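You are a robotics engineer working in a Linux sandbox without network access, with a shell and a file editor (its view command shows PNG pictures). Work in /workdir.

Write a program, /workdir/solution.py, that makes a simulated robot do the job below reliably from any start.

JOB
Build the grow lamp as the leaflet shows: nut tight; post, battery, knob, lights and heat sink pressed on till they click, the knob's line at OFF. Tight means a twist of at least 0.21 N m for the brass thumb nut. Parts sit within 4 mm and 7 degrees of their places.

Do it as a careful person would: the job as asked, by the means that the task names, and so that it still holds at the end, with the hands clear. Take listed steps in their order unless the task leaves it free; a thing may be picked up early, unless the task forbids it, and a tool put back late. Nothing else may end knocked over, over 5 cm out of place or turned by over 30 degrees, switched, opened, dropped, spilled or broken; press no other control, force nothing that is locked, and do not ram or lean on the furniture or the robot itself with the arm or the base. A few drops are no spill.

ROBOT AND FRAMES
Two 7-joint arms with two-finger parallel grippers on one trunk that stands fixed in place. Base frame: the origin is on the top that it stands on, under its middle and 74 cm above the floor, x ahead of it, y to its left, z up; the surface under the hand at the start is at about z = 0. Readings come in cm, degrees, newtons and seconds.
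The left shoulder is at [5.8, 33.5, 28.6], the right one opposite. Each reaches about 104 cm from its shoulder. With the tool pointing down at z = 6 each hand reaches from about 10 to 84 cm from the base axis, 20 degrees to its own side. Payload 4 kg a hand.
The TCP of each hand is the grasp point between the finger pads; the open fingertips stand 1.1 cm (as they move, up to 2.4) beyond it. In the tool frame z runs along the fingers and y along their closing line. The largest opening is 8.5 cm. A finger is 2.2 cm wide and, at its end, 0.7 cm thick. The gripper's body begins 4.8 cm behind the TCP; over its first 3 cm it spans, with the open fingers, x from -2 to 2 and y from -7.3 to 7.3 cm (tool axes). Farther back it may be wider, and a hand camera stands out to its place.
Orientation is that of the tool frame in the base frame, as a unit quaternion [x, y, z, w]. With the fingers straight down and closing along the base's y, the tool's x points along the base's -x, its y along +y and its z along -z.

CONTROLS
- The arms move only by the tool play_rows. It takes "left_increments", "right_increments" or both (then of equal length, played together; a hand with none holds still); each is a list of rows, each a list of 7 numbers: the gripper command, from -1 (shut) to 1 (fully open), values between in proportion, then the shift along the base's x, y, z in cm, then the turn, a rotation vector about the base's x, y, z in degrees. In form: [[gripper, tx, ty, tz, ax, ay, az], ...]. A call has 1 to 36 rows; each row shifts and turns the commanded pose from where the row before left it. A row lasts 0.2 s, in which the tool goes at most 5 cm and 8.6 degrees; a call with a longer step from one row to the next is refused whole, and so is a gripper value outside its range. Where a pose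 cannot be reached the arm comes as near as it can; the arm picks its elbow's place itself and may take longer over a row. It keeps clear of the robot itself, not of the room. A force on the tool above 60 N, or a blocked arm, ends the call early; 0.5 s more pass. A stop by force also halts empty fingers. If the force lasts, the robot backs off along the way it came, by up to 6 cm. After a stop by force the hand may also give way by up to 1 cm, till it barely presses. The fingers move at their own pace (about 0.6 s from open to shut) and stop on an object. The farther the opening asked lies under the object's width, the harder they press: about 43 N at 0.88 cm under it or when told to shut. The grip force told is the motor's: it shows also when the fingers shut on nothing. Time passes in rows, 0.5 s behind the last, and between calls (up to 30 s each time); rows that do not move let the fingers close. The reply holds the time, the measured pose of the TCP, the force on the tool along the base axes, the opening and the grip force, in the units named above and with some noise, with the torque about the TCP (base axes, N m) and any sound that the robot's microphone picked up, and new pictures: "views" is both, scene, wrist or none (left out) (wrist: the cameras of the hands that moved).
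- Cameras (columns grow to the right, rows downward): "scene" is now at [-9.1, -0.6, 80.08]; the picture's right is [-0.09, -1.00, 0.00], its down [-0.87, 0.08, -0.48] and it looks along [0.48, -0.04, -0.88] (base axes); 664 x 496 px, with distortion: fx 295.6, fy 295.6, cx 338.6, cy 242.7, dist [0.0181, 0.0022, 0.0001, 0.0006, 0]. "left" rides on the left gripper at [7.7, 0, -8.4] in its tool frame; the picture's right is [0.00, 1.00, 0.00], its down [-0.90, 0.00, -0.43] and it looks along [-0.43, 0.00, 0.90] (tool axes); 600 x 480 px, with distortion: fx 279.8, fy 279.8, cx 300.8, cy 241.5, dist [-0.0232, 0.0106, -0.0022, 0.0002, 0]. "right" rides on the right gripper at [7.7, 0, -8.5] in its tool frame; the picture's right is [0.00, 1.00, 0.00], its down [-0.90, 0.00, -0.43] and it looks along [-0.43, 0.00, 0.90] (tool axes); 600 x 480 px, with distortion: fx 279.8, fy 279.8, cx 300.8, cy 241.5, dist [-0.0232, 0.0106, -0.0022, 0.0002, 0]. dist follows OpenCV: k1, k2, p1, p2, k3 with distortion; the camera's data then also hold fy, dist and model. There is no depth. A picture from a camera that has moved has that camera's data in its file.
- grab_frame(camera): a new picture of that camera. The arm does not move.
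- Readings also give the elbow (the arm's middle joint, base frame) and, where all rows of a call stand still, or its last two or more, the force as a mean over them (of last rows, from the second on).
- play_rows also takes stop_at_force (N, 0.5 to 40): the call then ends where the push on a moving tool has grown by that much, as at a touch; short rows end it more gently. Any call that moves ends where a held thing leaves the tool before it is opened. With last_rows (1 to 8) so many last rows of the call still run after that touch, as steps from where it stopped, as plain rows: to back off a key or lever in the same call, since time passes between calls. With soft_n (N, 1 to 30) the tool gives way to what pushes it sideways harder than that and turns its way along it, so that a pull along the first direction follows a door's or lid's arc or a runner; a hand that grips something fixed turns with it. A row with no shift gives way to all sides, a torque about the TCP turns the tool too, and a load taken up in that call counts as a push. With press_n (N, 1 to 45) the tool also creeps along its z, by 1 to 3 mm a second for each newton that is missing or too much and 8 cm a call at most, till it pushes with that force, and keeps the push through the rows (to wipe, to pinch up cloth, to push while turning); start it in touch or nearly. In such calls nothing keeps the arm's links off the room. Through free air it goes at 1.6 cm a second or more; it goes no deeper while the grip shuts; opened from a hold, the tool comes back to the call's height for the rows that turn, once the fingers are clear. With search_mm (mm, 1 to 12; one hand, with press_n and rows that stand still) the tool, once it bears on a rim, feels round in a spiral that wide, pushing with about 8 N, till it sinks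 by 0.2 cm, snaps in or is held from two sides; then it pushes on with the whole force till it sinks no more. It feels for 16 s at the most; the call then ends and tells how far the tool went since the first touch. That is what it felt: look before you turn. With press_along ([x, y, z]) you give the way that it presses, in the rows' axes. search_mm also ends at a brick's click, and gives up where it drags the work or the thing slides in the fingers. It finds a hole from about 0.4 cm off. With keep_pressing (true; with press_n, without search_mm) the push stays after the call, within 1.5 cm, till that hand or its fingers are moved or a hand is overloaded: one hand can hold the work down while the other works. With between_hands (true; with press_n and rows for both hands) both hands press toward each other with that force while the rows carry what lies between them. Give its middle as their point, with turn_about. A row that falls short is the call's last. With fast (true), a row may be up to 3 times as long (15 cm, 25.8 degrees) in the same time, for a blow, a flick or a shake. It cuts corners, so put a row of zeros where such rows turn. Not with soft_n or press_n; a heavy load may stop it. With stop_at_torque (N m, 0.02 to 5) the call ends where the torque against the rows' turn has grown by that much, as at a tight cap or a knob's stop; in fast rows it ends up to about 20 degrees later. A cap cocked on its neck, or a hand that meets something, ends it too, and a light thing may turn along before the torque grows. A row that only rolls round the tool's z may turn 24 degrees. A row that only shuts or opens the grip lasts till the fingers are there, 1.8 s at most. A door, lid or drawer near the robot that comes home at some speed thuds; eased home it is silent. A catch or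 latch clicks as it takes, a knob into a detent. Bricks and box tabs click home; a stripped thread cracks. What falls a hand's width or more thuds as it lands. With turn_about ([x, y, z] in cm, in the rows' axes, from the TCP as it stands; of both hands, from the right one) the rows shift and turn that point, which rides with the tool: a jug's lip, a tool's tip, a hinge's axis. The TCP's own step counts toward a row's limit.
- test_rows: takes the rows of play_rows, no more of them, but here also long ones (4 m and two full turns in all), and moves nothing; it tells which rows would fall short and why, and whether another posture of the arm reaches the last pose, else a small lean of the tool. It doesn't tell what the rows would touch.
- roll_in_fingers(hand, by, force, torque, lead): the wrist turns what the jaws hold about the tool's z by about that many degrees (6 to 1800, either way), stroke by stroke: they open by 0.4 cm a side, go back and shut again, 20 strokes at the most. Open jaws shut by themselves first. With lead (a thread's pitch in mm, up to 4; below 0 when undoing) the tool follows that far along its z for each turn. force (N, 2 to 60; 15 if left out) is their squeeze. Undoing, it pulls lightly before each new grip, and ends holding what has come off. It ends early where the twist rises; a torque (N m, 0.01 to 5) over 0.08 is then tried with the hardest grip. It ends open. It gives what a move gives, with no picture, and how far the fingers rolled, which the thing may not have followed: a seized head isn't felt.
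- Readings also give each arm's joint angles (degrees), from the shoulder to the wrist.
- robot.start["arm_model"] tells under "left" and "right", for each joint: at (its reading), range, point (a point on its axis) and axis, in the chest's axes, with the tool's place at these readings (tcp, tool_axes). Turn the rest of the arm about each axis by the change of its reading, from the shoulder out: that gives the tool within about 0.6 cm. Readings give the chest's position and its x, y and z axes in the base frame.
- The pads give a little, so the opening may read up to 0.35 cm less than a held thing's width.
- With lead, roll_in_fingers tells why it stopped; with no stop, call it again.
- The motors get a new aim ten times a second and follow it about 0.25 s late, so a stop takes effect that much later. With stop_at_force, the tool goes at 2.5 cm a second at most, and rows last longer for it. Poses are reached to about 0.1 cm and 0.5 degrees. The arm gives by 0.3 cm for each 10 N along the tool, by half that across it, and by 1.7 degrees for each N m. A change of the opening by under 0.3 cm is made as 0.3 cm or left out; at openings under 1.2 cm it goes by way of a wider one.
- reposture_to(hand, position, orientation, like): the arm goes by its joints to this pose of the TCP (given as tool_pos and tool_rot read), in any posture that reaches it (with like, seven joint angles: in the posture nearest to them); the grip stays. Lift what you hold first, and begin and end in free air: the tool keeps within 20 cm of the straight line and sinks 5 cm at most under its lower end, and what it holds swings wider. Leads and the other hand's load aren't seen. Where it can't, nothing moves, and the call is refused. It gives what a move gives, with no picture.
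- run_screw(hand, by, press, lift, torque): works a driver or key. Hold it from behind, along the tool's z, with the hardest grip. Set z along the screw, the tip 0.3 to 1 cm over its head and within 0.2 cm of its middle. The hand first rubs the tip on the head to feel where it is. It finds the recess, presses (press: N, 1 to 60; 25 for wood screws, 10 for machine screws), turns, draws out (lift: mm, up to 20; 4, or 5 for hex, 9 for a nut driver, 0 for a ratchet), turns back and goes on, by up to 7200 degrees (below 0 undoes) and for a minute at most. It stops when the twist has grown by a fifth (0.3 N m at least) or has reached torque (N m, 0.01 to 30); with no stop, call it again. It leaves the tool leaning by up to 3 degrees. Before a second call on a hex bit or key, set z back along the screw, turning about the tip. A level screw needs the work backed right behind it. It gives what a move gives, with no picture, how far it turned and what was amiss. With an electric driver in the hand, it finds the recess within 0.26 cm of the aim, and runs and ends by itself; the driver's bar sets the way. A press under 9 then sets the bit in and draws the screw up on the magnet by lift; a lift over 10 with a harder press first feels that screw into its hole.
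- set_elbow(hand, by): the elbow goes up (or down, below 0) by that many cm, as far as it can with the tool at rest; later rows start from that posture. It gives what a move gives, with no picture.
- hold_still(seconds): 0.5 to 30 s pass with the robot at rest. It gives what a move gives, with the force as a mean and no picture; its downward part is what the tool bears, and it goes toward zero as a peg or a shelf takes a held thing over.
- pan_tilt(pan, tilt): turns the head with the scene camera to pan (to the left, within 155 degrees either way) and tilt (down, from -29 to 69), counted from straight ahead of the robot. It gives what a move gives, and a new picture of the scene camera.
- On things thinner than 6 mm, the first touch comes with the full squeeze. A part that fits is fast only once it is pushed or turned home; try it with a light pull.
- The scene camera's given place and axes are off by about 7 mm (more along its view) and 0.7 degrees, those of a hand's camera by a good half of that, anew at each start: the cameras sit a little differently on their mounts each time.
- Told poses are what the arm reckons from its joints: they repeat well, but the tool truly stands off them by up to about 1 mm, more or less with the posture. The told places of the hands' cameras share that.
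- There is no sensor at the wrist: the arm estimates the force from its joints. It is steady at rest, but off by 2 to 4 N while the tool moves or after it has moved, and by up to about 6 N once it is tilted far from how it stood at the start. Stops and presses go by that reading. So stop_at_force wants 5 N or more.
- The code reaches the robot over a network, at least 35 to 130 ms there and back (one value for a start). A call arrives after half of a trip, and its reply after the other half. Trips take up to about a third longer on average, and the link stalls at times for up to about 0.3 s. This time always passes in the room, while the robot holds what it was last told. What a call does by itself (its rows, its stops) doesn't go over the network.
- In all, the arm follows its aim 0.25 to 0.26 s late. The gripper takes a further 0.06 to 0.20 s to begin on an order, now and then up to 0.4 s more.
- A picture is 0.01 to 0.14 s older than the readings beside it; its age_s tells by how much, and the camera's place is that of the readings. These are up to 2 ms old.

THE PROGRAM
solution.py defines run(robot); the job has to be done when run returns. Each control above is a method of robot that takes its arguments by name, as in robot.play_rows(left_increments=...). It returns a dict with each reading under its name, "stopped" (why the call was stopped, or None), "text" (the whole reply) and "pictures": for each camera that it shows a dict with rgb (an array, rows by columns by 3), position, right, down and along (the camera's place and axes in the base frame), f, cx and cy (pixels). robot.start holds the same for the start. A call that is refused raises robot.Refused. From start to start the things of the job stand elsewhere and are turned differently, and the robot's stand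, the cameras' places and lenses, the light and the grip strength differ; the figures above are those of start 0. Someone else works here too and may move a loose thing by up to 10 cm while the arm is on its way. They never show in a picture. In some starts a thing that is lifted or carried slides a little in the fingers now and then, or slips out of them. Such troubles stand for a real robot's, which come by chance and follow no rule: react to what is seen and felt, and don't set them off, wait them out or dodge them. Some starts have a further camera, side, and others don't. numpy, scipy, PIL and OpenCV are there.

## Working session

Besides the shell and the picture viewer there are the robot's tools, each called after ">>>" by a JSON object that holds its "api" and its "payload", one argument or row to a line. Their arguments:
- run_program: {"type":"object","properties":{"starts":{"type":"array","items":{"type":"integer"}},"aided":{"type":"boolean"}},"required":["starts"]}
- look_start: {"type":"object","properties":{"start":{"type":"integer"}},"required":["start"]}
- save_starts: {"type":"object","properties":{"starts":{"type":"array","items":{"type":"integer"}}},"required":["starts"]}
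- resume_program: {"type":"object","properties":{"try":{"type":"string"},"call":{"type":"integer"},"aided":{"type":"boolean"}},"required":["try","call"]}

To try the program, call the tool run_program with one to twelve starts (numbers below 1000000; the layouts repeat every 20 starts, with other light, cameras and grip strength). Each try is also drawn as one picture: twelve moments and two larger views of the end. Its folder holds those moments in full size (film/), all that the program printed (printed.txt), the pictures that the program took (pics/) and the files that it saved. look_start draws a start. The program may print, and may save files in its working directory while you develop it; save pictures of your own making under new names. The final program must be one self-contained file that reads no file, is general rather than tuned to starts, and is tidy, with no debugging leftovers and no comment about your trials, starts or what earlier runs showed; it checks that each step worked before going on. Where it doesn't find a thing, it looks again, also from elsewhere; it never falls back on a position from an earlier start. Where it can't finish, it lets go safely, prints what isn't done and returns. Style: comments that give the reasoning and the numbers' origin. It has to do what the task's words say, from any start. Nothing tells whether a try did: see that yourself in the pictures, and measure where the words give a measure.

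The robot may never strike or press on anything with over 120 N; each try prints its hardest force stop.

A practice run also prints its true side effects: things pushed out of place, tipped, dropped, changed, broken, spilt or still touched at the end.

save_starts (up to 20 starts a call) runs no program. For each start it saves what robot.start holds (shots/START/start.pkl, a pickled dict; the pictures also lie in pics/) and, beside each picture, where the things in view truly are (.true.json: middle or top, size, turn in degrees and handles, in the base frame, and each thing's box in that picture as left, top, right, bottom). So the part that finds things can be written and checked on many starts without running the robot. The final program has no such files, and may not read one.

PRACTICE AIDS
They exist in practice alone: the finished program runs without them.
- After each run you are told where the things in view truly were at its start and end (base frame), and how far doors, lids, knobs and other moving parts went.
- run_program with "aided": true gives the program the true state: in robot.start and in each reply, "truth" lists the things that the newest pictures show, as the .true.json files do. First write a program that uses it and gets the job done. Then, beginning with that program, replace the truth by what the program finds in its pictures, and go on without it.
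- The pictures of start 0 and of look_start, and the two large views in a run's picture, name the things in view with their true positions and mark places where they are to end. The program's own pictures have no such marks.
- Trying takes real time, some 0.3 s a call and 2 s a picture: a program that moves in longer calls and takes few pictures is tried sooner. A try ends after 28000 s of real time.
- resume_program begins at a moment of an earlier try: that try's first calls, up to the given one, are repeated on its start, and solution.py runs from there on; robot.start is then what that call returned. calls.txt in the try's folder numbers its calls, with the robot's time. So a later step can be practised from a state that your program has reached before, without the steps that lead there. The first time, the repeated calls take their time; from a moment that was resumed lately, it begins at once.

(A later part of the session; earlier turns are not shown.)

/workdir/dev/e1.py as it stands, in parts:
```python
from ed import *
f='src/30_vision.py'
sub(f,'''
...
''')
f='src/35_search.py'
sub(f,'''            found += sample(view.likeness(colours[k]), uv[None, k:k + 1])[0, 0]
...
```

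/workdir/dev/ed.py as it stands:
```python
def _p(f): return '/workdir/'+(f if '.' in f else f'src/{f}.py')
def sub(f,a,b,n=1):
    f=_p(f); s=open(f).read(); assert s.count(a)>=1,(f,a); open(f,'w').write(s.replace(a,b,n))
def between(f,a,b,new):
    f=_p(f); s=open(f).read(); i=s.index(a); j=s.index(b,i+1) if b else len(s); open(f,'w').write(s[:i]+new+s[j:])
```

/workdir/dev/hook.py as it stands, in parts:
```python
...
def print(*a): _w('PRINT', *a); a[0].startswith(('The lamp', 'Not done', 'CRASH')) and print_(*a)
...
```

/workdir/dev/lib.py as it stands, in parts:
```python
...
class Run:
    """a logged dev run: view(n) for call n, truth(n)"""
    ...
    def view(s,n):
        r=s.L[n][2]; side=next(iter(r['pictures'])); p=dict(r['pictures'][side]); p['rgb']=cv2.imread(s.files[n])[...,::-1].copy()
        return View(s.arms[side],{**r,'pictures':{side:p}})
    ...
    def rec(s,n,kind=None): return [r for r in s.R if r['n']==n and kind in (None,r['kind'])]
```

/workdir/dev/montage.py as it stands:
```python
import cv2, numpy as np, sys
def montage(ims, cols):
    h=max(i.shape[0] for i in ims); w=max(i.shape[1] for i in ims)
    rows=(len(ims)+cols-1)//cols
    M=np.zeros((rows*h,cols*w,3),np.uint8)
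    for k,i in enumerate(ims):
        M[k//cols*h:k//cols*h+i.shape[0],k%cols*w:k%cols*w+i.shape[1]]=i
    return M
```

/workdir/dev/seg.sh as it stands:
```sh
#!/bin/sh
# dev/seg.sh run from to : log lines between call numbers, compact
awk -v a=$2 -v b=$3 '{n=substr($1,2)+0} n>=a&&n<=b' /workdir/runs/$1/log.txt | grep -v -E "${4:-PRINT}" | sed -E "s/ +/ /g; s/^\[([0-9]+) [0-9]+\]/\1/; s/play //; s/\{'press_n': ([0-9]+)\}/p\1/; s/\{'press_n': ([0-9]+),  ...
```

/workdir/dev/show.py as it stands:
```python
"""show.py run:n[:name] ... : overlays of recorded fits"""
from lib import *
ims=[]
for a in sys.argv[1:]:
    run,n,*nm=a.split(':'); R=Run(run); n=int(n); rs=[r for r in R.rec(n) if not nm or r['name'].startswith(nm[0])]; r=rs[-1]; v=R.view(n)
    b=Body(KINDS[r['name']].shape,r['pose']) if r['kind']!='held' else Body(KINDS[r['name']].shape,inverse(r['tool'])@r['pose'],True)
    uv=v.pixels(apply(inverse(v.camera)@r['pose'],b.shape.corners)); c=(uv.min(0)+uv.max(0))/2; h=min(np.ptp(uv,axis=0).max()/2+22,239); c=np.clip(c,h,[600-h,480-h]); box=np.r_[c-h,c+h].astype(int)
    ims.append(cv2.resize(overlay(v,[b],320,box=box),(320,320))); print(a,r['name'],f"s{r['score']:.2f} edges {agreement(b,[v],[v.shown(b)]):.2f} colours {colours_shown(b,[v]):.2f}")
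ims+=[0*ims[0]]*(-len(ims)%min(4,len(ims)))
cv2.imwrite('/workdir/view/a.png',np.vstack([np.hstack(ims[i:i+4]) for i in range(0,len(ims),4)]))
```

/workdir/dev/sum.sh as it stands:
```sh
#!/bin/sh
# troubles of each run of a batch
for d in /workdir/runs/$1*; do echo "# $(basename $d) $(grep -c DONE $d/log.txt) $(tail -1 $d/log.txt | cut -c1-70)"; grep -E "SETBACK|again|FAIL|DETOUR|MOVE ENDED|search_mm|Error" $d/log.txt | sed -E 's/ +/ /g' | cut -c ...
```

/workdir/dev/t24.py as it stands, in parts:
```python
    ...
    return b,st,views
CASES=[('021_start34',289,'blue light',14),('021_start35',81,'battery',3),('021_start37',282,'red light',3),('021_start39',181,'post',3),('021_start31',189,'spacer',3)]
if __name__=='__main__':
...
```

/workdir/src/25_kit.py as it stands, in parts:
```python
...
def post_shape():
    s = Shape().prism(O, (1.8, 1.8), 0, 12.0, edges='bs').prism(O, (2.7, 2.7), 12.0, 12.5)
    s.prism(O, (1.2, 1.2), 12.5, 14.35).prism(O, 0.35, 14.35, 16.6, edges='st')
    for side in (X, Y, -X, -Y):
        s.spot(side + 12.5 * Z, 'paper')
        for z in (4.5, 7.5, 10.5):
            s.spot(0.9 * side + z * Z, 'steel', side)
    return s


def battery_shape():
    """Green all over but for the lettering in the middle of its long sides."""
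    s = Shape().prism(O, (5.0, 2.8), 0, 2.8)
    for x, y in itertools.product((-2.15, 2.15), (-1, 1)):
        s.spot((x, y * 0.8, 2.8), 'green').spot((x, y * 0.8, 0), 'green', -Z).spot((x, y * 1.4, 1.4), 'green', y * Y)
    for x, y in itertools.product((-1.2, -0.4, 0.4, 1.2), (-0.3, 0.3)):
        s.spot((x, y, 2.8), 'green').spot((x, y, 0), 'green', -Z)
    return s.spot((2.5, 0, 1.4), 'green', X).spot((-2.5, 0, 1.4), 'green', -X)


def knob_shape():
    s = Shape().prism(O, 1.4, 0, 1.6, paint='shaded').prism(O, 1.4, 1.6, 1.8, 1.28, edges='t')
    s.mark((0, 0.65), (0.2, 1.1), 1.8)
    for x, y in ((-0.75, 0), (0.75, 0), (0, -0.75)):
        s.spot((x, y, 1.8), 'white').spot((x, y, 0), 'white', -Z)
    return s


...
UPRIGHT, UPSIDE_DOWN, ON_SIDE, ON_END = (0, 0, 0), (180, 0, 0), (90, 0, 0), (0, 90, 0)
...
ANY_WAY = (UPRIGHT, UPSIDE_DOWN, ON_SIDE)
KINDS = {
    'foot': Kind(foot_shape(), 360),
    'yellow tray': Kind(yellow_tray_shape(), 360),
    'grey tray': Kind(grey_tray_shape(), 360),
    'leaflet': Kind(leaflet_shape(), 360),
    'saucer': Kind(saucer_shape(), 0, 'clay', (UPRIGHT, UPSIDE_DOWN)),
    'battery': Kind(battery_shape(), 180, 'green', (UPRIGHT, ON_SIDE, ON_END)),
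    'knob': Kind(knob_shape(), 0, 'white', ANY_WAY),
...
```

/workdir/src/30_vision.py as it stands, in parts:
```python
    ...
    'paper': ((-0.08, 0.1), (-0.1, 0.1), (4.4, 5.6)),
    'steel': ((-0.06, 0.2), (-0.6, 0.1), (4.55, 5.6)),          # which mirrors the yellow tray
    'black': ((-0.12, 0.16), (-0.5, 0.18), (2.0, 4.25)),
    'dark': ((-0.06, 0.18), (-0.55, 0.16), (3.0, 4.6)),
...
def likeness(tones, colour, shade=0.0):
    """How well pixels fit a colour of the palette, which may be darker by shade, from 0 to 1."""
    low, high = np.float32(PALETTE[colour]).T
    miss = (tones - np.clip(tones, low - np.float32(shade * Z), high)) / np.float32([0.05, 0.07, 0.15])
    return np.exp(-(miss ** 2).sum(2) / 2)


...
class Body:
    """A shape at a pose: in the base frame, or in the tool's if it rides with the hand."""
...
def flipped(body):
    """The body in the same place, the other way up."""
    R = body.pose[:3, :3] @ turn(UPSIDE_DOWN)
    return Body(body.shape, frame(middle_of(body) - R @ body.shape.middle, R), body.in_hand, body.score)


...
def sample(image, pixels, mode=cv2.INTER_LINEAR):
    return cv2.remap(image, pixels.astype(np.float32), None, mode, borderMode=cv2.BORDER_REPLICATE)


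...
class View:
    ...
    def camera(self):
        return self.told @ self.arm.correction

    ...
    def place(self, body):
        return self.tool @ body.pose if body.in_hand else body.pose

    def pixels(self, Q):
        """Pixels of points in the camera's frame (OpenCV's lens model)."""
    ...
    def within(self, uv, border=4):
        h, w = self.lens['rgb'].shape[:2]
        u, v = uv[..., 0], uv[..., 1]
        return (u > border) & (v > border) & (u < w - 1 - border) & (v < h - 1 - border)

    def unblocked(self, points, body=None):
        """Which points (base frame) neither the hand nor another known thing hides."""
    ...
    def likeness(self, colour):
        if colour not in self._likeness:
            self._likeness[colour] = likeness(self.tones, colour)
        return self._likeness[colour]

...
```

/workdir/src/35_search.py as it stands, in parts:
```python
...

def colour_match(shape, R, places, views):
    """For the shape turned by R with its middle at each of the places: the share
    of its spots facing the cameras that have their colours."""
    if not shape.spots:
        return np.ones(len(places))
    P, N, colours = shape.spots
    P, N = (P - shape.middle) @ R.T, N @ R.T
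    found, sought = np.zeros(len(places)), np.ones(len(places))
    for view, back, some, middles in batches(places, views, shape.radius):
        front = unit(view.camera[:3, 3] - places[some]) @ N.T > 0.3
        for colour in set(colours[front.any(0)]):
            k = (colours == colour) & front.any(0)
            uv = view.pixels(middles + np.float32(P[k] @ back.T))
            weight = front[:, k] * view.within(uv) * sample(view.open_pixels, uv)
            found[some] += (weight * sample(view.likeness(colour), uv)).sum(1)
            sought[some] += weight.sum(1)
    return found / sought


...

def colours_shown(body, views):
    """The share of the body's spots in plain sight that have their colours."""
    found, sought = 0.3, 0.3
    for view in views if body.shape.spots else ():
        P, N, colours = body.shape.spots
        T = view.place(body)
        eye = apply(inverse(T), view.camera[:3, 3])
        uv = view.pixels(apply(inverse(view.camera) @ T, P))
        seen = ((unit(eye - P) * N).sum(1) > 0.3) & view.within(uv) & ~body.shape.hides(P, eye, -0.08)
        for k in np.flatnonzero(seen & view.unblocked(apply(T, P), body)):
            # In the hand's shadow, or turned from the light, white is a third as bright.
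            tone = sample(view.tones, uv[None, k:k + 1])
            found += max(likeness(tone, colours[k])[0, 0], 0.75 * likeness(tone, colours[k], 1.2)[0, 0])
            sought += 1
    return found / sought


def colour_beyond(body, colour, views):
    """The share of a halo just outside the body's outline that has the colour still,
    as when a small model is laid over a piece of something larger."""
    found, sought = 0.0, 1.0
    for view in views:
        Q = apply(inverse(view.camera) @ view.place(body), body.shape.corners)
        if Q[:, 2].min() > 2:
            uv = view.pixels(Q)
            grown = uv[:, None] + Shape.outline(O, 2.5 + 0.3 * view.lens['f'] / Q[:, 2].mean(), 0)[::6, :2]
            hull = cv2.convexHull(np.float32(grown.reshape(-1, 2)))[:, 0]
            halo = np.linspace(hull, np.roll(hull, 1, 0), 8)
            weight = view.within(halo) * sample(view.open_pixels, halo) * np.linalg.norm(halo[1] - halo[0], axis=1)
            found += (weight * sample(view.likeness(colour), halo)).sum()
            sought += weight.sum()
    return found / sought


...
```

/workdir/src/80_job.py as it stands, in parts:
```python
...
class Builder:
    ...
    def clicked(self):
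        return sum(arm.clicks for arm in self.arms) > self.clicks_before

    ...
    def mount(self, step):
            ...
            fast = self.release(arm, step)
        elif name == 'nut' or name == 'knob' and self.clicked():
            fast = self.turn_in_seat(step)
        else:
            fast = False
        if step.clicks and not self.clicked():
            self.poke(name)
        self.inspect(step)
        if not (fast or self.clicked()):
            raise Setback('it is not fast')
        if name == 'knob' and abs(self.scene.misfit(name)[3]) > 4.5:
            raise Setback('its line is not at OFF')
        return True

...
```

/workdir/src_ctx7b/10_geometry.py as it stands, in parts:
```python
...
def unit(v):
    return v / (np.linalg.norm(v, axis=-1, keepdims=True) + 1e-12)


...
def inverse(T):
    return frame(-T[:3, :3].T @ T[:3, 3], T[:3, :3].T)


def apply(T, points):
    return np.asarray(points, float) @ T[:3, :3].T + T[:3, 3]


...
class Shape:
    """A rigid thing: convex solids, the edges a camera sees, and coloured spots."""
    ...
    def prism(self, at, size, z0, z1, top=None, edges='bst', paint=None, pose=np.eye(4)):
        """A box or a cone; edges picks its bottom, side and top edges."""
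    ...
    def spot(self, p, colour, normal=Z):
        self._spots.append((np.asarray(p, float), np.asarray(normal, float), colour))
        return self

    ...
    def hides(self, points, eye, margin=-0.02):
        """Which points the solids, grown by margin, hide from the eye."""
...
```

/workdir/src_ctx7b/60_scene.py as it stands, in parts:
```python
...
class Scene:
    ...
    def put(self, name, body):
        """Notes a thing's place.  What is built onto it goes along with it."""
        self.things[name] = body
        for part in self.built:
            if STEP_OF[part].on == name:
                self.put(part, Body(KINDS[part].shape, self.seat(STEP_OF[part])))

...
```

```bash
cd /workdir; dev/seg.sh 027_start44 62 135 'PRINT' 210; dev/sum.sh 027 | cut -c1-200 | grep -v start44 | head -40
```

```text
64 battery 1 ok [22.03 20.08 1.77] y89.8 t0.0 s0.89 T[22.0 20.0 1.8] y-90 t0
66 battery 1 ok [22.02 20.08 1.76] y89.9 t0.0 s0.92 T[22.0 20.0 1.8] y-90 t0
66 battery 2 ok [22.02 20.07 1.76] y89.9 t0.0 s0.91 T[22.0 20.0 1.8] y-90 t0
70 held [22.05 19.99 2.7] y90.1 t0.4 s0.83 tool [-0.05 0.02 2.14] T[22.0 20.0 2.7] y-90 t0
71 r {}  the held thing left the tool [21.2 4.35 9.29] F [1.2 -0.9 -1.1] w 0.0
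71 MOVE ENDED [18.58 -8.27 7.45] [21.2 4.35 9.29] [80. 30.3 17.3 112.9 -14.2 38.6 -7.7]
72 !! SETBACK in route it slipped out of the fingers
79 search battery 3 [14.85 11.27 1.25] y120.0 t0.4 s0.89 | [14.85 11.27 1.25] y120.0 t90.4 s0.74 T[14.8 11.2 1.4] y-60 t180
79 == PLAN battery right direct cost 0.9 slant 0 open 4.6
81 battery 1 ok [14.88 11.27 1.37] y120.2 t0.0 s0.87 T[14.8 11.2 1.4] y-60 t180
83 battery 1 ok [14.85 11.29 1.38] y119.9 t0.0 s0.86 T[14.8 11.2 1.4] y-60 t180
83 battery 2 ok [14.87 11.28 1.36] y120.0 t0.1 s0.87 T[14.8 11.2 1.4] y-60 t180
86 held [14.96 11.3 2.35] y120.5 t0.3 s0.83 tool [-0.08 0.03 2.11] T[14.9 11.2 2.4] y-60 t180
88 held [18.44 -8.27 4.92] y10.0 t2.3 s0.85 tool [-0.16 0.07 2.46] T[18.5 -8.3 5.0] y-171 t179
88 foot 1 ok [24.94 0.53 2.27] y8.9 t0.2 s0.81 T[24.9 0.5 2.3] y9 t0
90 held [18.21 -4.76 4.28] y9.1 t0.5 s0.87 tool [-0.15 0.07 2.46] T[18.3 -4.7 4.4] y-172 t179
90 foot 2 ok [24.95 0.54 2.34] y9.1 t0.3 s0.75 T[24.9 0.5 2.3] y9 t0
90 lined [18.46 -4.71 5.05]
92 r {'press_n': 8.0} [18.39 -4.72 5.61] F [-1.3 -4.0 7.7] w 2.8
93 r {'press_n': 8.0} [18.41 -4.72 5.62] F [-1.6 -3.4 6.0] w 2.8
94 r {'press_n': 12.0 'search_mm': 3} the right tool went since the first touch: [-0.03 -0.11 -0.6] |  it sank and bears again or is held from two sides [18.4 -4.84 5.0] F [-0.1 -1.6 -1.6] w 2.8
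95 r {'press_n': 10.0} [18.39 -4.85 4.98] F [-1.9 -3.1 9.3] w 2.8
96 r {'press_n': 18.0} [18.37 -4.82 4.96] F [-1.6 -4.8 15.8] w 2.8
97 r {'press_n': 28.0} [18.38 -4.81 4.93] F [-1.5 -5.0 26.3] w 2.8
102 r {'press_n': 11.3} [18.29 -4.73 6.39] F [-0.5 -1.2 9.4] w 0.0
103 r {'press_n': 11.3} [18.29 -4.73 6.39] F [-0.4 -1.9 12.2] w 0.0
104 r {'press_n': 22.0} [18.3 -4.74 6.38] F [-1.2 -3.7 23.6] w 0.0
105 r {'press_n': 32.0} [18.3 -4.74 6.38] F [-1.7 -5.2 32.3] w 0.0
106 r {'press_n': 40.0} [18.3 -4.74 6.38] F [-2.2 -6.6 40.9] w 0.0
107 r {'press_n': 45.0} [18.3 -4.74 6.38] F [-2.5 -7.5 46.6] w 0.0
111 foot 1 ok [24.93 0.47 2.28] y8.8 t0.0 s0.78 T[24.9 0.5 2.3] y9 t0
111 battery 1 ok [18.26 -4.83 2.6] y8.5 t0.0 s0.90 T[18.2 -4.9 2.6] y-172 t180
111 misfit [0.1 0. 0.01 -0.28]
111 !! SETBACK in mount it is not fast
114 r {'press_n': 10.0} [18.26 -4.8 6.4] F [-1.1 -2.8 8.3] w 0.0
115 r {'press_n': 10.0} [18.26 -4.8 6.4] F [-1.3 -3.3 11.0] w 0.0
116 r {'press_n': 22.0} [18.26 -4.8 6.39] F [-2.1 -5.2 22.5] w 0.0
117 r {'press_n': 32.0} [18.26 -4.8 6.39] F [-3.0 -7.0 33.8] w 0.0
118 r {'press_n': 40.0} [18.26 -4.8 6.39] F [-3.3 -8.0 39.6] w 0.0
119 r {'press_n': 45.0} [18.26 -4.8 6.39] F [-3.7 -8.7 45.3] w 0.0
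123 foot 1 ok [24.94 0.51 2.29] y8.9 t0.1 s0.80 T[24.9 0.5 2.3] y9 t0
123 battery 1 ok [18.27 -4.8 2.6] y8.4 t0.0 s0.92 T[18.2 -4.9 2.6] y-172 t180
123 misfit [0.09 -0. 0. -0.49]
123 !! SETBACK in mount it is not fast
123 == PLAN battery left direct cost 1.1 slant 0 open 4.6
126 battery 1 ok [18.25 -4.84 2.56] y8.2 t0.1 s0.94 T[18.2 -4.9 2.6] y-172 t180
128 battery 1 ok [18.24 -4.82 2.5] y8.1 t0.1 s0.80 T[18.2 -4.9 2.6] y-172 t180
128 battery 2 ok [18.23 -4.84 2.5] y8.2 t0.1 s0.87 T[18.2 -4.9 2.6] y-172 t180
131 held [18.15 -4.76 3.46] y8.6 t0.1 s0.83 tool [0.03 0.01 2.06] T[18.2 -4.8 3.6] y-171 t180
133 held [18.62 -8.19 5.28] y8.6 t0.0 s0.84 tool [0.01 0. 2.08] T[18.7 -8.2 5.4] y-171 t180
133 foot 1 ok [24.9 0.53 2.27] y9.0 t0.1 s0.73 T[24.9 0.5 2.3] y9 t0
135 held [18.09 -4.79 4.21] y8.6 t0.2 s0.87 tool [-0.02 0. 2.1] T[18.1 -4.8 4.4] y-171 t180
135 foot 2 ok [24.93 0.53 2.31] y9.2 t0.3 s0.69 T[24.9 0.5 2.3] y9 t0
135 lined [18.2 -4.81 4.7]
# 027_start1003 11 [290 855] PRINT The lamp is built.
[82 242] play r {'press_n': 12.0, 'search_mm': 3} the right tool went since the first touch: [-0.09, -0.07, -0.64] | heard: snap | stopped in row 7 (r
[261 772] follow heat sink 1 FAIL [ 28.93 -30.97 1.6 ] y93.3 t0.0 s0.01 T[38.4, -32.3, 1.6] y-89 t0
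[263 776] again heat sink T[38.4, -32.3, 1.6] y-89 t0 cpu 93 mb 409
[284 841] play r {'press_n': 12.0, 'search_mm': 3} the right tool went since the first touch: [-0.07, 0.11, -0.29] | stopped in row 7 (right hand): it
# 027_start1018 11 [287 828] PRINT The lamp is built.
# 027_start1025 11 [338 981] PRINT The lamp is built.
[127 346] play l {'press_n': 12.0, 'search_mm': 3} the left tool went since the first touch: [-0.01, 0.01, -0.12] [32.2, 12.12, 17.47] F [7.4, 1.6, 7.
[139 381] play l {'press_n': 12.0, 'search_mm': 3} the left tool went since the first touch: [0.21, -0.07, -0.1] [32.43, 11.98, 17.35] F [5.4, 0.5, 9.
[141 385] !! SETBACK in insert it does not go in
[152 415] follow post 1 FAIL [41.08 14.07 7.13] y0.4 t0.0 s0.24 T[41.1, 16.3, 2.2] y-90 t81
[158 428] again post T[41.1, 16.3, 2.2] y-90 t81 cpu 84 mb 404
# 027_start1076 11 [317 949] PRINT The lamp is built.
[66 215] follow battery 1 FAIL [22.33 14.81 1.8 ] y88.6 t0.0 s0.03 T[28.0, 16.2, 1.8] y-98 t0
[72 228] again battery T[28.0, 16.2, 1.8] y-98 t0 cpu 58 mb 417
[76 248] follow battery 1 FAIL [28.14 16.25 1.8 ] y81.3 t0.2 s0.35 T[28.0, 16.2, 1.8] y-98 t0
[83 262] !! SETBACK in grip it is not between the fingers
[87 284] follow battery 1 FAIL [28.13 16.24 1.83] y81.1 t0.3 s0.37 T[28.0, 16.2, 1.8] y-98 t0
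[94 298] !! SETBACK in grip it is not between the fingers
[94 298] == PLAN battery right DETOUR cost 5.3 slant 30 open 6.8
[109 345] again battery T[38.1, 23.1, 1.8] y60 t0 cpu 90 mb 417
# 027_start1093 11 [276 805] PRINT The lamp is built.
[240 725] play r {'press_n': 12.0, 'search_mm': 3} the right tool went since the first touch: [-0.13, 0.12, -0.11] | stopped in row 7 (right hand): it
# 027_start24 11 [316 940] PRINT The lamp is built.
[184 634] == PLAN red light left DETOUR cost 0.2 slant 0 open 4.4
[199 681] again red light T[38.0, -25.1, 1.7] y-29 t90 cpu 90 mb 413
[199 681] == PLAN red light left DETOUR cost 5.7 slant 45 open 4.4
[213 711] again red light T[38.0, -25.1, 1.5] y-111 t0 cpu 96 mb 413
[218 726] follow red light 1 FAIL [ 38.03 -25.07 1.47] y-9.3 t0.0 s0.37 T[38.0, -25.1, 1.5] y-111 t0
[225 741] !! SETBACK in grip it is not between the fingers
[290 888] play l {'press_n': 12.0, 'search_mm': 3} the left tool went since the first touch: [0.0, 0.3, -0.21] | stopped in row 7 (left hand): it sank
# 027_start36 11 [303 875] PRINT The lamp is built.
[98 261] play r {'press_n': 12.0, 'search_mm': 3} the right tool went since the first touch: [0.09, -0.11, -0.84] | stopped in row 7 (right hand): it 
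[131 322] follow head 1 FAIL [ 37.35 -35.92 1.4 ] y-89.7 t0.0 s0.07 T[40.5, -35.2, 1.4] y-92 t0
[139 340] again head T[40.5, -35.2, 1.4] y-92 t0 cpu 78 mb 416
[240 735] play l {'press_n': 12.0, 'search_mm': 3} the left tool went since the first touch: [0.39, 0.1, -0.26] [30.41, -8.65, 18.2] F [-2.8, 1.1, 7.9
[268 800] play r {'press_n': 12.0, 'search_mm': 3} the right tool went since the first touch: [0.07, 0.09, -0.24] | stopped in row 7 (right hand): it 
[71 223] MOVE ENDED [18.58 -8.27 7.45] [21.2 4.35 9.29] [ 80. 30.3 17.3 112.9 -14.2 38.6 -7.7]
[72 225] !! SETBACK in route it slipped out of the fingers
[94 275] play r {'press_n': 12.0, 'search_mm': 3} the right tool went since the first touch: [-0.03, -0.11, -0.6] | stopped in row 7 (right hand): it 
```

```bash
cd /workdir; dev/sum.sh 027 60 170| grep -A12 -E "start4[79]" | head -24; dev/seg.sh 027_start1025 112 146 'PRINT' 200; dev/seg.sh 027_start1076 64 96 'PRINT' 200;  dev/seg.sh 027_start24 210 230 'PRINT' 200; cd dev; python3 show.py 027_start1076:74 027_start1076:76 027_start1076:85 027_start1076:87 027_start24:216 027_start24:218 027_start1025:123:foot 027_start1025:123:post 027_start44:81 027_start44:66 027_start44:88:batt 027_start44:111:batt
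```

```text
# 027_start47 11 [288 828] PRINT The lamp is built.
# 027_start49 11 [284 822] PRINT The lamp is built.
114 held [36.07 27.15 9.65] y-0.4 t0.2 s0.70 tool [-0.04 -0.01 6.8] T[36.1 27.1 9.7] y-91 t0
116 held [31.59 8.56 14.78] y-78.6 t0.4 s0.58 tool [-0.04 -0.03 6.81] T[31.6 8.5 14.9] y-169 t0
116 foot 1 ok [30.33 3.15 2.27] y-79.0 t0.3 s0.79 T[30.3 3.2 2.3] y-79 t0
118 held [31.02 11.98 13.73] y-79.4 t0.4 s0.50 tool [-0.03 -0.04 6.83] T[31.0 12.0 13.8] y-169 t0
118 foot 2 ok [30.33 3.14 2.21] y-79.1 t0.3 s0.78 T[30.3 3.2 2.3] y-79 t0
120 held [32.93 12.31 14.59] y-79.3 t26.4 s0.50 tool [-1.98 -0.07 6.05] T[31.0 12.0 13.9] y-168 t0
120 foot 3 ok [30.33 3.08 2.15] y-79.2 t0.4 s0.74 T[30.3 3.2 2.3] y-79 t0
122 held [31.1 11.89 13.79] y-79.4 t0.4 s0.53 tool [-1.98 -0.08 6.05] T[29.0 11.5 14.1] y-168 t27
122 foot 4 ok [30.34 3.03 2.1] y-79.2 t0.3 s0.72 T[30.3 3.2 2.3] y-79 t0
122 lined [32.11 12.1 15.79]
124 l {'press_n': 8.0} [32.09 12.09 17.89] F [2.6 -1.2 0.0] w 1.2
125 l {'press_n': 8.0} [32.16 12.11 17.62] F [4.7 -2.1 6.2] w 1.2
126 l {'press_n': 8.0} [32.21 12.12 17.59] F [4.8 -1.4 7.9] w 1.2
127 l {'press_n': 12.0 'search_mm': 3} the left tool went since the first touch: [-0.01 0.01 -0.12] [32.2 12.12 17.47] F [7.4 1.6 7.9] w 1.2
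128 l {'press_n': 10.0} [32.37 12.19 17.38] F [5.2 -0.7 8.4] w 1.2
129 l {'press_n': 10.0} [32.35 12.21 17.39] F [6.2 -0.6 9.2] w 1.2
132 held [32. 8.36 14.79] y-79.2 t0.3 s0.46 tool [-2.04 -0.09 6.05] T[30.0 8.0 15.2] y-168 t26
132 foot 1 ok [30.31 3.09 2.25] y-79.2 t0.0 s0.67 T[30.3 3.2 2.3] y-79 t0
134 held [31.22 11.89 13.79] y-79.2 t0.4 s0.51 tool [-2.06 -0.09 6.06] T[29.2 11.6 14.2] y-168 t26
134 foot 2 ok [30.34 2.96 2.14] y-79.3 t0.3 s0.64 T[30.3 3.2 2.3] y-79 t0
134 lined [32.08 12.04 15.83]
136 l {'press_n': 8.0} [32.05 12.05 18.21] F [1.2 -2.4 1.0] w 1.2
137 l {'press_n': 8.0} [32.19 12.05 17.5] F [4.5 -0.3 6.5] w 1.2
138 l {'press_n': 8.0} [32.22 12.07 17.48] F [4.4 -0.3 6.2] w 1.2
139 l {'press_n': 12.0 'search_mm': 3} the left tool went since the first touch: [0.21 -0.07 -0.1] [32.43 11.98 17.35] F [5.4 0.5 9.7] w 1.2
140 l {'press_n': 10.0} [32.44 11.98 17.34] F [5.5 0.9 8.9] w 1.2
141 !! SETBACK in insert it does not go in
143 held [40.99 14.09 10.28] y0.5 t0.4 s0.48 tool [-2.06 -0.1 6.04] T[40.9 11.7 10.8] y-89 t29
145 l {'press_n': 6.0} [40.93 14.94 13.88] F [2.8 -1.6 0.8] w 1.2
146 l {'press_n': 6.0} [41.03 15.01 13.46] F [1.4 0.0 4.4] w 1.2
64 foot 1 ok [28.09 -10.33 2.24] y-21.3 t0.4 s0.82 T[28.1 -10.5 2.3] y-21 t0
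64 saucer 1 ok [30.26 -8.96 2.2] y-6.7 t0.0 s0.97 T[30.2 -9.1 2.2] y-97 t0
64 misfit [0.05 0. 0.04 0.]
64 DONE saucer T[30.2 -9.1 2.2] y-97 t0 cpu 51 mb 417
64 == PLAN battery right direct cost 1.6 slant 0 open 4.6
66 battery 1 FAIL [22.33 14.81 1.8] y88.6 t0.0 s0.03 T[28.0 16.2 1.8] y-98 t0
72 search battery 3 [28.02 16.27 1.73] y81.8 t0.1 s0.87 | [28.02 16.27 1.73] y81.8 t90.1 s0.68 T[28.0 16.2 1.8] y-98 t0
72 again battery T[28.0 16.2 1.8] y-98 t0 cpu 58 mb 417
72 == PLAN battery right direct cost 4.2 slant 20 open 6.8
74 battery 1 ok [28.12 16.26 1.81] y81.4 t0.1 s0.45 T[28.0 16.2 1.8] y-98 t0
76 battery 1 FAIL [28.14 16.25 1.8] y81.3 t0.2 s0.35 T[28.0 16.2 1.8] y-98 t0
83 search battery 3 [28.04 16.3 1.74] y81.0 t0.0 s0.85 | [28.04 16.3 1.74] y81.0 t90.0 s0.79 T[28.0 16.2 1.8] y-98 t0
83 !! SETBACK in grip it is not between the fingers
83 == PLAN battery right direct cost 5.7 slant 20 open 6.8
85 battery 1 ok [28.12 16.26 1.81] y81.3 t0.2 s0.44 T[28.0 16.2 1.8] y-98 t0
87 battery 1 FAIL [28.13 16.24 1.83] y81.1 t0.3 s0.37 T[28.0 16.2 1.8] y-98 t0
94 search battery 3 [28.05 16.28 1.75] y81.0 t0.1 s0.86 | [28.05 16.28 1.75] y81.0 t90.1 s0.79 T[28.0 16.2 1.8] y-98 t0
94 !! SETBACK in grip it is not between the fingers
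94 == PLAN battery right DETOUR cost 5.3 slant 30 open 6.8
96 battery 1 ok [28.03 16.25 1.78] y81.5 t0.0 s0.85 T[28.0 16.2 1.8] y-98 t0
211 l {'press_n': 6.9} [38.31 -23.61 3.22] F [-0.6 4.0 6.5] w 2.56
213 again red light T[38.0 -25.1 1.5] y-111 t0 cpu 96 mb 413
213 == PLAN red light left direct cost 0.9 slant 0 open 4.4
216 red light 1 ok [38.09 -25.06 1.49] y-9.3 t0.0 s0.74 T[38.0 -25.1 1.5] y-111 t0
218 red light 1 FAIL [38.03 -25.07 1.47] y-9.3 t0.0 s0.37 T[38.0 -25.1 1.5] y-111 t0
225 search red light 3 [38.13 -25.05 1.44] y-0.4 t0.0 s0.89 | [37.67 -24.94 1.63] y75.7 t59.0 s0.48 T[38.0 -25.1 1.5] y-111 t0
225 !! SETBACK in grip it is not between the fingers
225 == PLAN red light right direct cost 0.9 slant 0 open 4.4
229 red light 1 ok [38.16 -25.13 1.48] y-0.4 t0.0 s0.85 T[38.0 -25.1 1.5] y-111 t0
027_start1076:74 battery s0.45 edges 0.84 colours 0.29
027_start1076:76 battery s0.35 edges 0.83 colours 0.18
027_start1076:85 battery s0.44 edges 0.83 colours 0.29
027_start1076:87 battery s0.37 edges 0.82 colours 0.20
027_start24:216 red light s0.74 edges 0.76 colours 0.94
027_start24:218 red light s0.37 edges 0.83 colours 0.21Traceback (most recent call last):
  File "/workdir/dev/show.py", line 5, in <module>
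    run,n,*nm=a.split(':'); R=Run(run); n=int(n); rs=[r for r in R.rec(n) if not nm or r['name'].startswith(nm[0])]; r=rs[-1]; v=R.view(n)
                                                                                                                       ~~^^^^
IndexError: list index out of range
```

View /workdir/view/a.png

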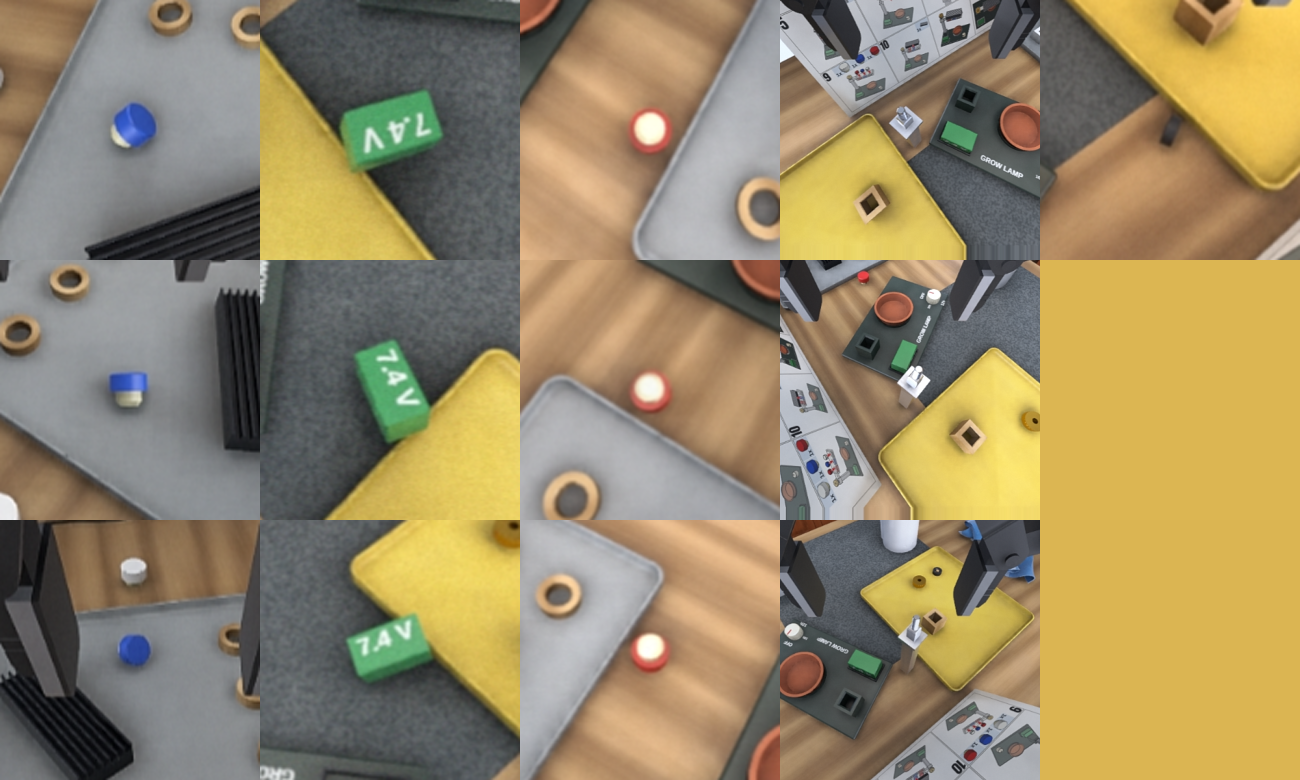

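```bash
cd /workdir/dev; python3 show.py 027_start1076:74 027_start1076:76 027_start24:218 027_start1025:116:post 027_start1025:118:post 027_start1025:120:post 027_start1025:122:post 027_start1025:132:post 027_start44:81 027_start44:66 027_start44:88:batt 027_start44:111:batt; python3 - <<'E'
from lib import *
for run,n in (('027_start1076',74),('027_start1076',76),('027_start24',218)):
    R=Run(run); r=R.rec(n)[-1]; v=R.view(n); b=Body(KINDS[r['name']].shape,r['pose']); P,N,C=b.shape.spots; T=b.pose
    eye=apply(inverse(T),v.camera[:3,3]); uv=v.pixels(apply(inverse(v.camera)@T,P)); seen=((unit(eye-P)*N).sum(1)>.3)&v.within(uv)&~b.shape.hides(P,eye,-.08)&v.unblocked(apply(T,P),b)
    print(run,n,v.arm.gains); [print('  ',C[k],N[k],sample(v.soft,uv[None,k:k+1])[0,0],sample(v.tones,uv[None,k:k+1])[0,0]) for k in np.flatnonzero(seen)[::2]]
E
```

```text
027_start1076:74 battery s0.45 edges 0.84 colours 0.29
027_start1076:76 battery s0.35 edges 0.83 colours 0.18
027_start24:218 red light s0.37 edges 0.83 colours 0.21
027_start1025:116:post post s0.58 edges 0.65 colours 0.69
027_start1025:118:post post s0.50 edges 0.70 colours 0.31
027_start1025:120:post post s0.50 edges 0.54 colours 0.81
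027_start1025:122:post post s0.53 edges 0.54 colours 1.00
027_start1025:132:post post s0.46 edges 0.46 colours 1.00
027_start44:81 battery s0.87 edges 0.87 colours 1.00
027_start44:66 battery s0.91 edges 0.85 colours 1.00
027_start44:88:batt battery s0.85 edges 0.84 colours 0.99
027_start44:111:batt battery s0.90 edges 0.87 colours 1.00
027_start1076 74 [1.   0.96 0.93]
   green [0. 0. 1.] [131.98 177.98 157.1 ] [-0.24 -0.16  5.05]
   green [0. 1. 0.] [42.91 86.57 44.57] [-0.58 -0.63  4.11]
   green [0. 0. 1.] [139.17 188.07 165.86] [-0.24 -0.16  5.1 ]
   green [0. 0. 1.] [129.72 179.96 156.24] [-0.27 -0.17  5.05]
   green [0. 0. 1.] [111.18 167.13 137.8 ] [-0.34 -0.22  4.94]
   green [0. 0. 1.] [ 93.42 157.07 120.47] [-0.44 -0.29  4.82]
   green [0. 0. 1.] [113.75 170.87 141.91] [-0.34 -0.21  4.96]
027_start1076 76 [1.   0.96 0.93]
   green [0. 0. 1.] [120.47 152.49 140.93] [-0.18 -0.11  4.94]
   green [0. 1. 0.] [35.9  75.97 39.  ] [-0.6  -0.62  3.98]
   green [0. 0. 1.] [152.27 179.52 175.41] [-0.11 -0.06  5.14]
   green [0. 0. 1.] [127.54 161.05 149.54] [-0.18 -0.11  4.99]
   green [0. 0. 1.] [105.6  144.46 127.39] [-0.25 -0.16  4.85]
   green [0. 0. 1.] [ 80.85 127.67 102.06] [-0.38 -0.25  4.66]
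   green [0. 0. 1.] [120.63 159.66 144.1 ] [-0.22 -0.13  4.96]
027_start24 218 [0.85 0.88 0.9 ]
   red [-1.  -0.1  0. ] [115.37  32.54  31.35] [ 1.1  -0.    3.91]
   red [0. 0. 1.] [223.05 132.12 133.54] [0.47 0.03 4.97]
   red [0. 0. 1.] [217.26 122.19 123.25] [0.52 0.03 4.91]
   red [0. 0. 1.] [213.33 118.02 119.66] [0.54 0.04 4.89]
   red [0. 0. 1.] [218.06 131.82 133.93] [0.45 0.04 4.97]
   red [0. 0. 1.] [221.39 127.34 129.06] [0.5  0.04 4.95]
```

View /workdir/view/a.png

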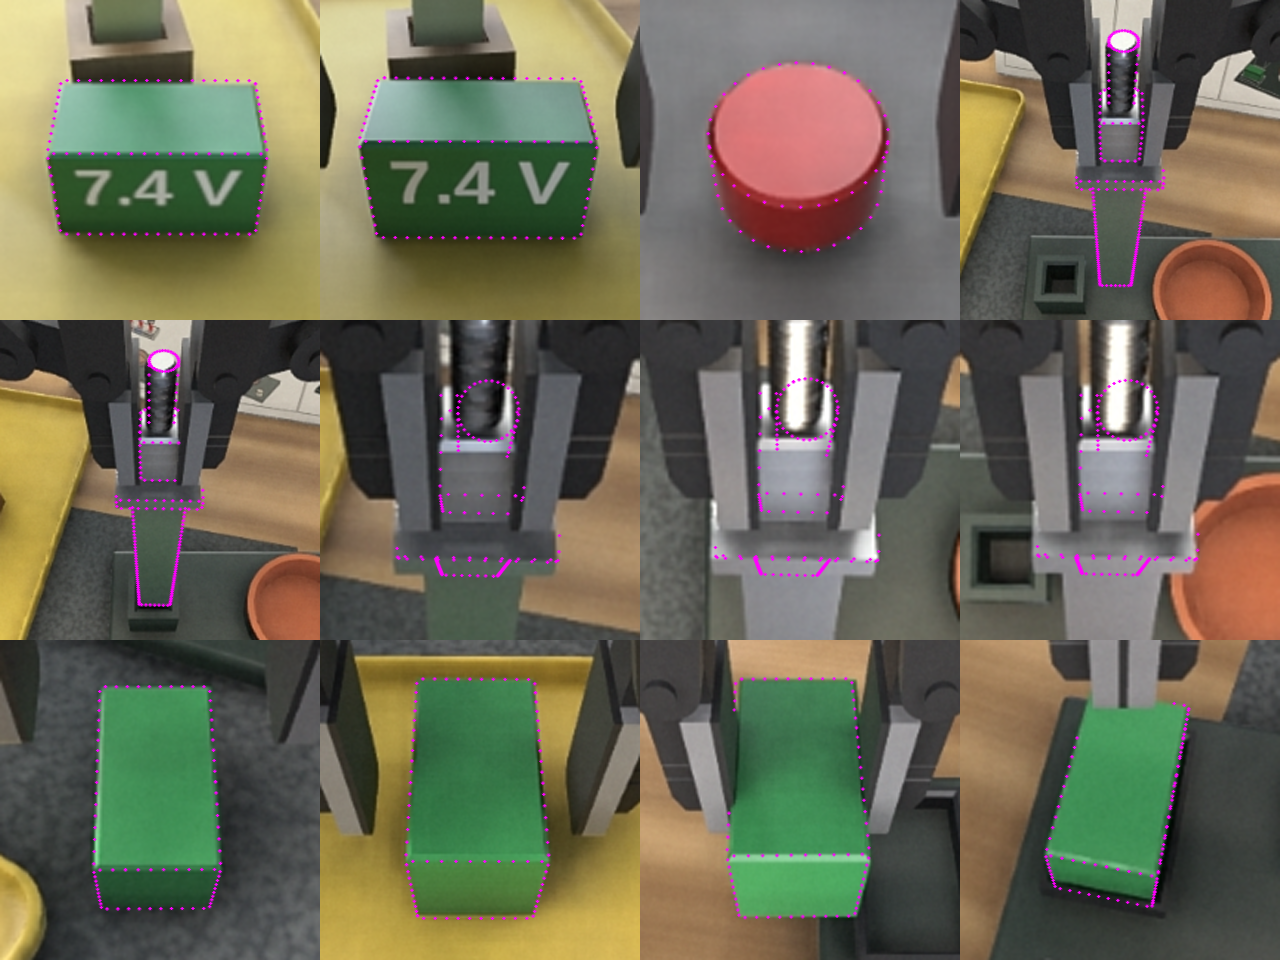

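```bash
cd /workdir; cd dev; python3 - <<'E'
from lib import *
ims=[]
for run,n in (('027_start1076',74),('027_start1076',76),('027_start1076',96)):
    R=Run(run); r=R.rec(n)[-1]; v=R.view(n); T=r['pose']; eye=apply(inverse(T),v.camera[:3,3]); s=np.sign(eye[1])
    z,x=np.mgrid[2.8:0:280j,-2.5:2.5:500j]; P=np.dstack([-s*x,s*1.4+0*x,z])
    im=sample(v.lens['rgb'][...,::-1].copy(),v.pixels(apply(inverse(v.camera)@T,P)),cv2.INTER_CUBIC); print(eye)
    for k in range(0,500,50): im[:,k]=im[:,k]//2+(0,0,127)
    for k in range(40,280,50): im[k]=im[k]//2+(0,0,127)
    ims.append(im)
cv2.imwrite('../view/a.png',np.vstack(ims))
E
```

```text
[-0.14 12.18 12.69]
[-0.13 10.68  8.95]
[ 0.23  0.49 17.43]
```

View /workdir/view/a.png

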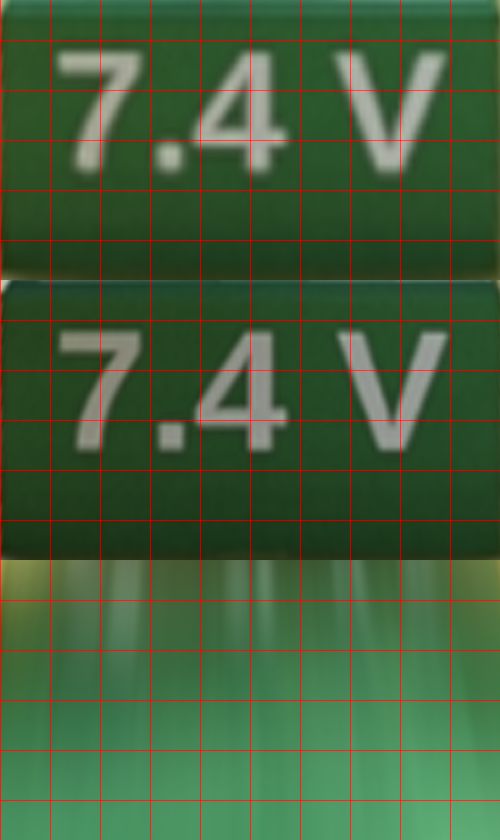

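```bash
cd /workdir/dev; python3 - <<'E'
from ed import *
sub('30_vision',"""    'steel': ((-0.06, 0.2), (-0.6, 0.1), (4.55, 5.6)),          # which mirrors the yellow tray
""","""    'steel': ((-0.08, 0.1), (-0.15, 0.1), (4.4, 5.6)),          # where it mirrors the ceiling
""")
sub('25_kit',"s.spot(side + 12.5 * Z, 'paper')","s.spot(side + 12.5 * Z, 'steel')")
sub('35_search','''def colour_match(shape, R, places, views):''','''def telling(shape, R):
    """Which of the shape's spots have a known colour when it is turned by R: steel
    mirrors whatever is about, unless it faces up."""
    _, N, colours = shape.spots
    return (colours != 'steel') | (N @ R[2] > 0.6)


def colour_match(shape, R, places, views):''')
sub('35_search','''    P, N, colours = shape.spots
    P, N = (P - shape.middle) @ R.T, N @ R.T
''','''    P, N, colours = (column[telling(shape, R)] for column in shape.spots)
    P, N = (P - shape.middle) @ R.T, N @ R.T
''')
between('35_search','def colours_shown','def colour_beyond','''def colours_shown(body, views):
    """The share of the body's spots in plain sight that have their colours."""
    found, sought = 0.3, 0.3
    for view in views if body.shape.spots else ():
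        P, N, colours = body.shape.spots
        T = view.place(body)
        eye = apply(inverse(T), view.camera[:3, 3])
        uv = view.pixels(apply(inverse(view.camera) @ T, P))
        seen = ((unit(eye - P) * N).sum(1) > 0.3) & view.within(uv) & ~body.shape.hides(P, eye, -0.08)
        for k in np.flatnonzero(seen & telling(body.shape, T[:3, :3]) & view.unblocked(apply(T, P), body)):
            # In the hand's shadow, or turned from the light, a face is a third as bright;
            # and at a low angle the window's glare leaves a third of its colour.
            tones = sample(view.tones, uv[None, k:k + 1]) * [[1, 1, 1], [1.7, 1.7, 1], [3, 3, 1]]
            found += max(likeness(tones, colours[k])[0, 0], 0.75 * (likeness(tones, colours[k], 1.2) * [1, 0.9, 0.8]).max())
            sought += 1
    return found / sought


''')
between('25_kit','def battery_shape','def knob_shape','''def battery_shape():
    """Green all over but for the lettering on its long sides, from 1.1 to 2.3 cm up."""
    s = Shape().prism(O, (5.0, 2.8), 0, 2.8)
    for x, y in itertools.product((-1.5, -1.1, -0.1, 1.1, 1.5), (-1, 1)):
        s.spot((x, y * 0.4, 2.8), 'green').spot((x, y * 0.4, 0), 'green', -Z).spot((x, y * 1.4, 0.65), 'green', y * Y)
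    return s.spot((2.5, 0, 1.4), 'green', X).spot((-2.5, 0, 1.4), 'green', -X)


''')
sub('25_kit',"'green', (UPRIGHT, ON_SIDE, ON_END))","'green', ANY_WAY + (ON_END,))")
sub('80_job','''        if not (fast or self.clicked()):
            raise''','''        if not (fast or self.clicked()):
            if name == 'battery':       # its top and bottom look alike, but it clicks only the right way up
                self.scene.put(name, flipped(self.scene.things[name]))
            raise''')
sub('dev/t24.py',"('021_start31',189,'spacer',3)]","('021_start31',196,'spacer',3),('027_start44',79,'battery',3),('027_start1076',72,'battery',3),('027_start1025',158,'post',3)]")
E
python3 t24.py s 0 1 2 3 > /tmp/a.txt & python3 t24.py s 4 5 6 7 > /tmp/b.txt;  wait; cat /tmp/a.txt /tmp/b.txt; python3 show.py 027_start1076:74 027_start1076:76 027_start24:218 027_start1025:116:post 027_start1025:118:post 027_start1025:120:post
```

```text
021_start34 blue light T [31.2, -42.1, 1.6] 60 | [ 31.1 -42.1   1.6] t59 s0.75 ; [ 30.9 -41.9   1.3] t0 s0.56 ; [ 30.8 -42.4   1.4] t59 s0.52
    l sl29>30 c3.8 d0.75 s0.0 to[32.  2.  1.] 5s | r sl0>0 c0.8 d0.53 s0.0 to[28. -7. 16.] 1s
021_start35 battery T [27.7, 3.2, 2.1] 83 | [27.7  3.3  2.1] t83 s0.80 ; [27.6  3.1  1.6] t90 s0.51 ; [27.6  3.1  1.6] t180 s0.43
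    no grip reaches it
021_start37 red light T [26.8, -11.5, 1.1] 180 | [ 26.7 -11.6   1. ] t156 s0.46 ; [ 26.8 -11.5   1.1] t180 s0.34
    no grip reaches it
021_start39 post T [35.5, 11.9, 8.3] 0 | [35.5 11.9  8.3] t0 s0.79 ; [25.1  4.5  2.2] t88 s0.39 ; [20.6  2.7  2.4] t88 s0.38
    r sl0>0 c0.4 d0.87 s0.0 to[35.  0. 10.] 0s
021_start31 spacer T [36.3, 12.7, 1.1] 90 | [34.7  2.6  2.3] t90 s0.34 ; [36.3 12.7  0.4] t0 s0.32 ; [22.4  1.2  1. ] t90 s0.22
    r sl15>15 c2.9 d0.36 s-0.0 to[26.  8.  1.] 2s | r sl0>0 c0.3 d0.60 s-0.0 to[26.  8.  1.] 1s | r sl0>0 c0.3 d0.60 s-0.0 to[26.  8.  1.] 1s | r sl0>0 c0.3 d0.60 s-0.0 to[26.  8.  1.] 1s
027_start44 battery T [14.8, 11.2, 1.4] 180 | [14.9 11.3  1.3] t0 s0.83 ; [14.9 11.3  1.3] t180 s0.82 ; [14.9 11.3  1.3] t90 s0.77
    r sl0>0 c0.9 d0.85 s0.0 to[18. -5.  3.] 0s
027_start1076 battery T [28.0, 16.2, 1.8] 0 | [28.  16.3  1.7] t0 s0.85 ; [28.  16.3  1.7] t180 s0.78 ; [28.  16.3  1.7] t90 s0.71
    r sl20>20 c4.3 d0.32 s-0.0 to[ 20. -12.   3.] 1s
027_start1025 post T [41.1, 16.3, 2.2] 81 | [41.  16.3  2.1] t81 s0.73 ; [41.1 16.2  2. ] t86 s0.58 ; [41.2 16.2  3. ] t69 s0.40
    l sl51>30 c6.4 d0.36 s-0.0 to[31. 12. 10.] 1s
027_start1076:74 battery s0.45 edges 0.84 colours 0.74
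027_start1076:76 battery s0.35 edges 0.83 colours 0.64
027_start24:218 red light s0.37 edges 0.83 colours 0.74
027_start1025:116:post post s0.58 edges 0.65 colours 1.00
027_start1025:118:post post s0.50 edges 0.70 colours 0.96
027_start1025:120:post post s0.50 edges 0.54 colours 0.81
```

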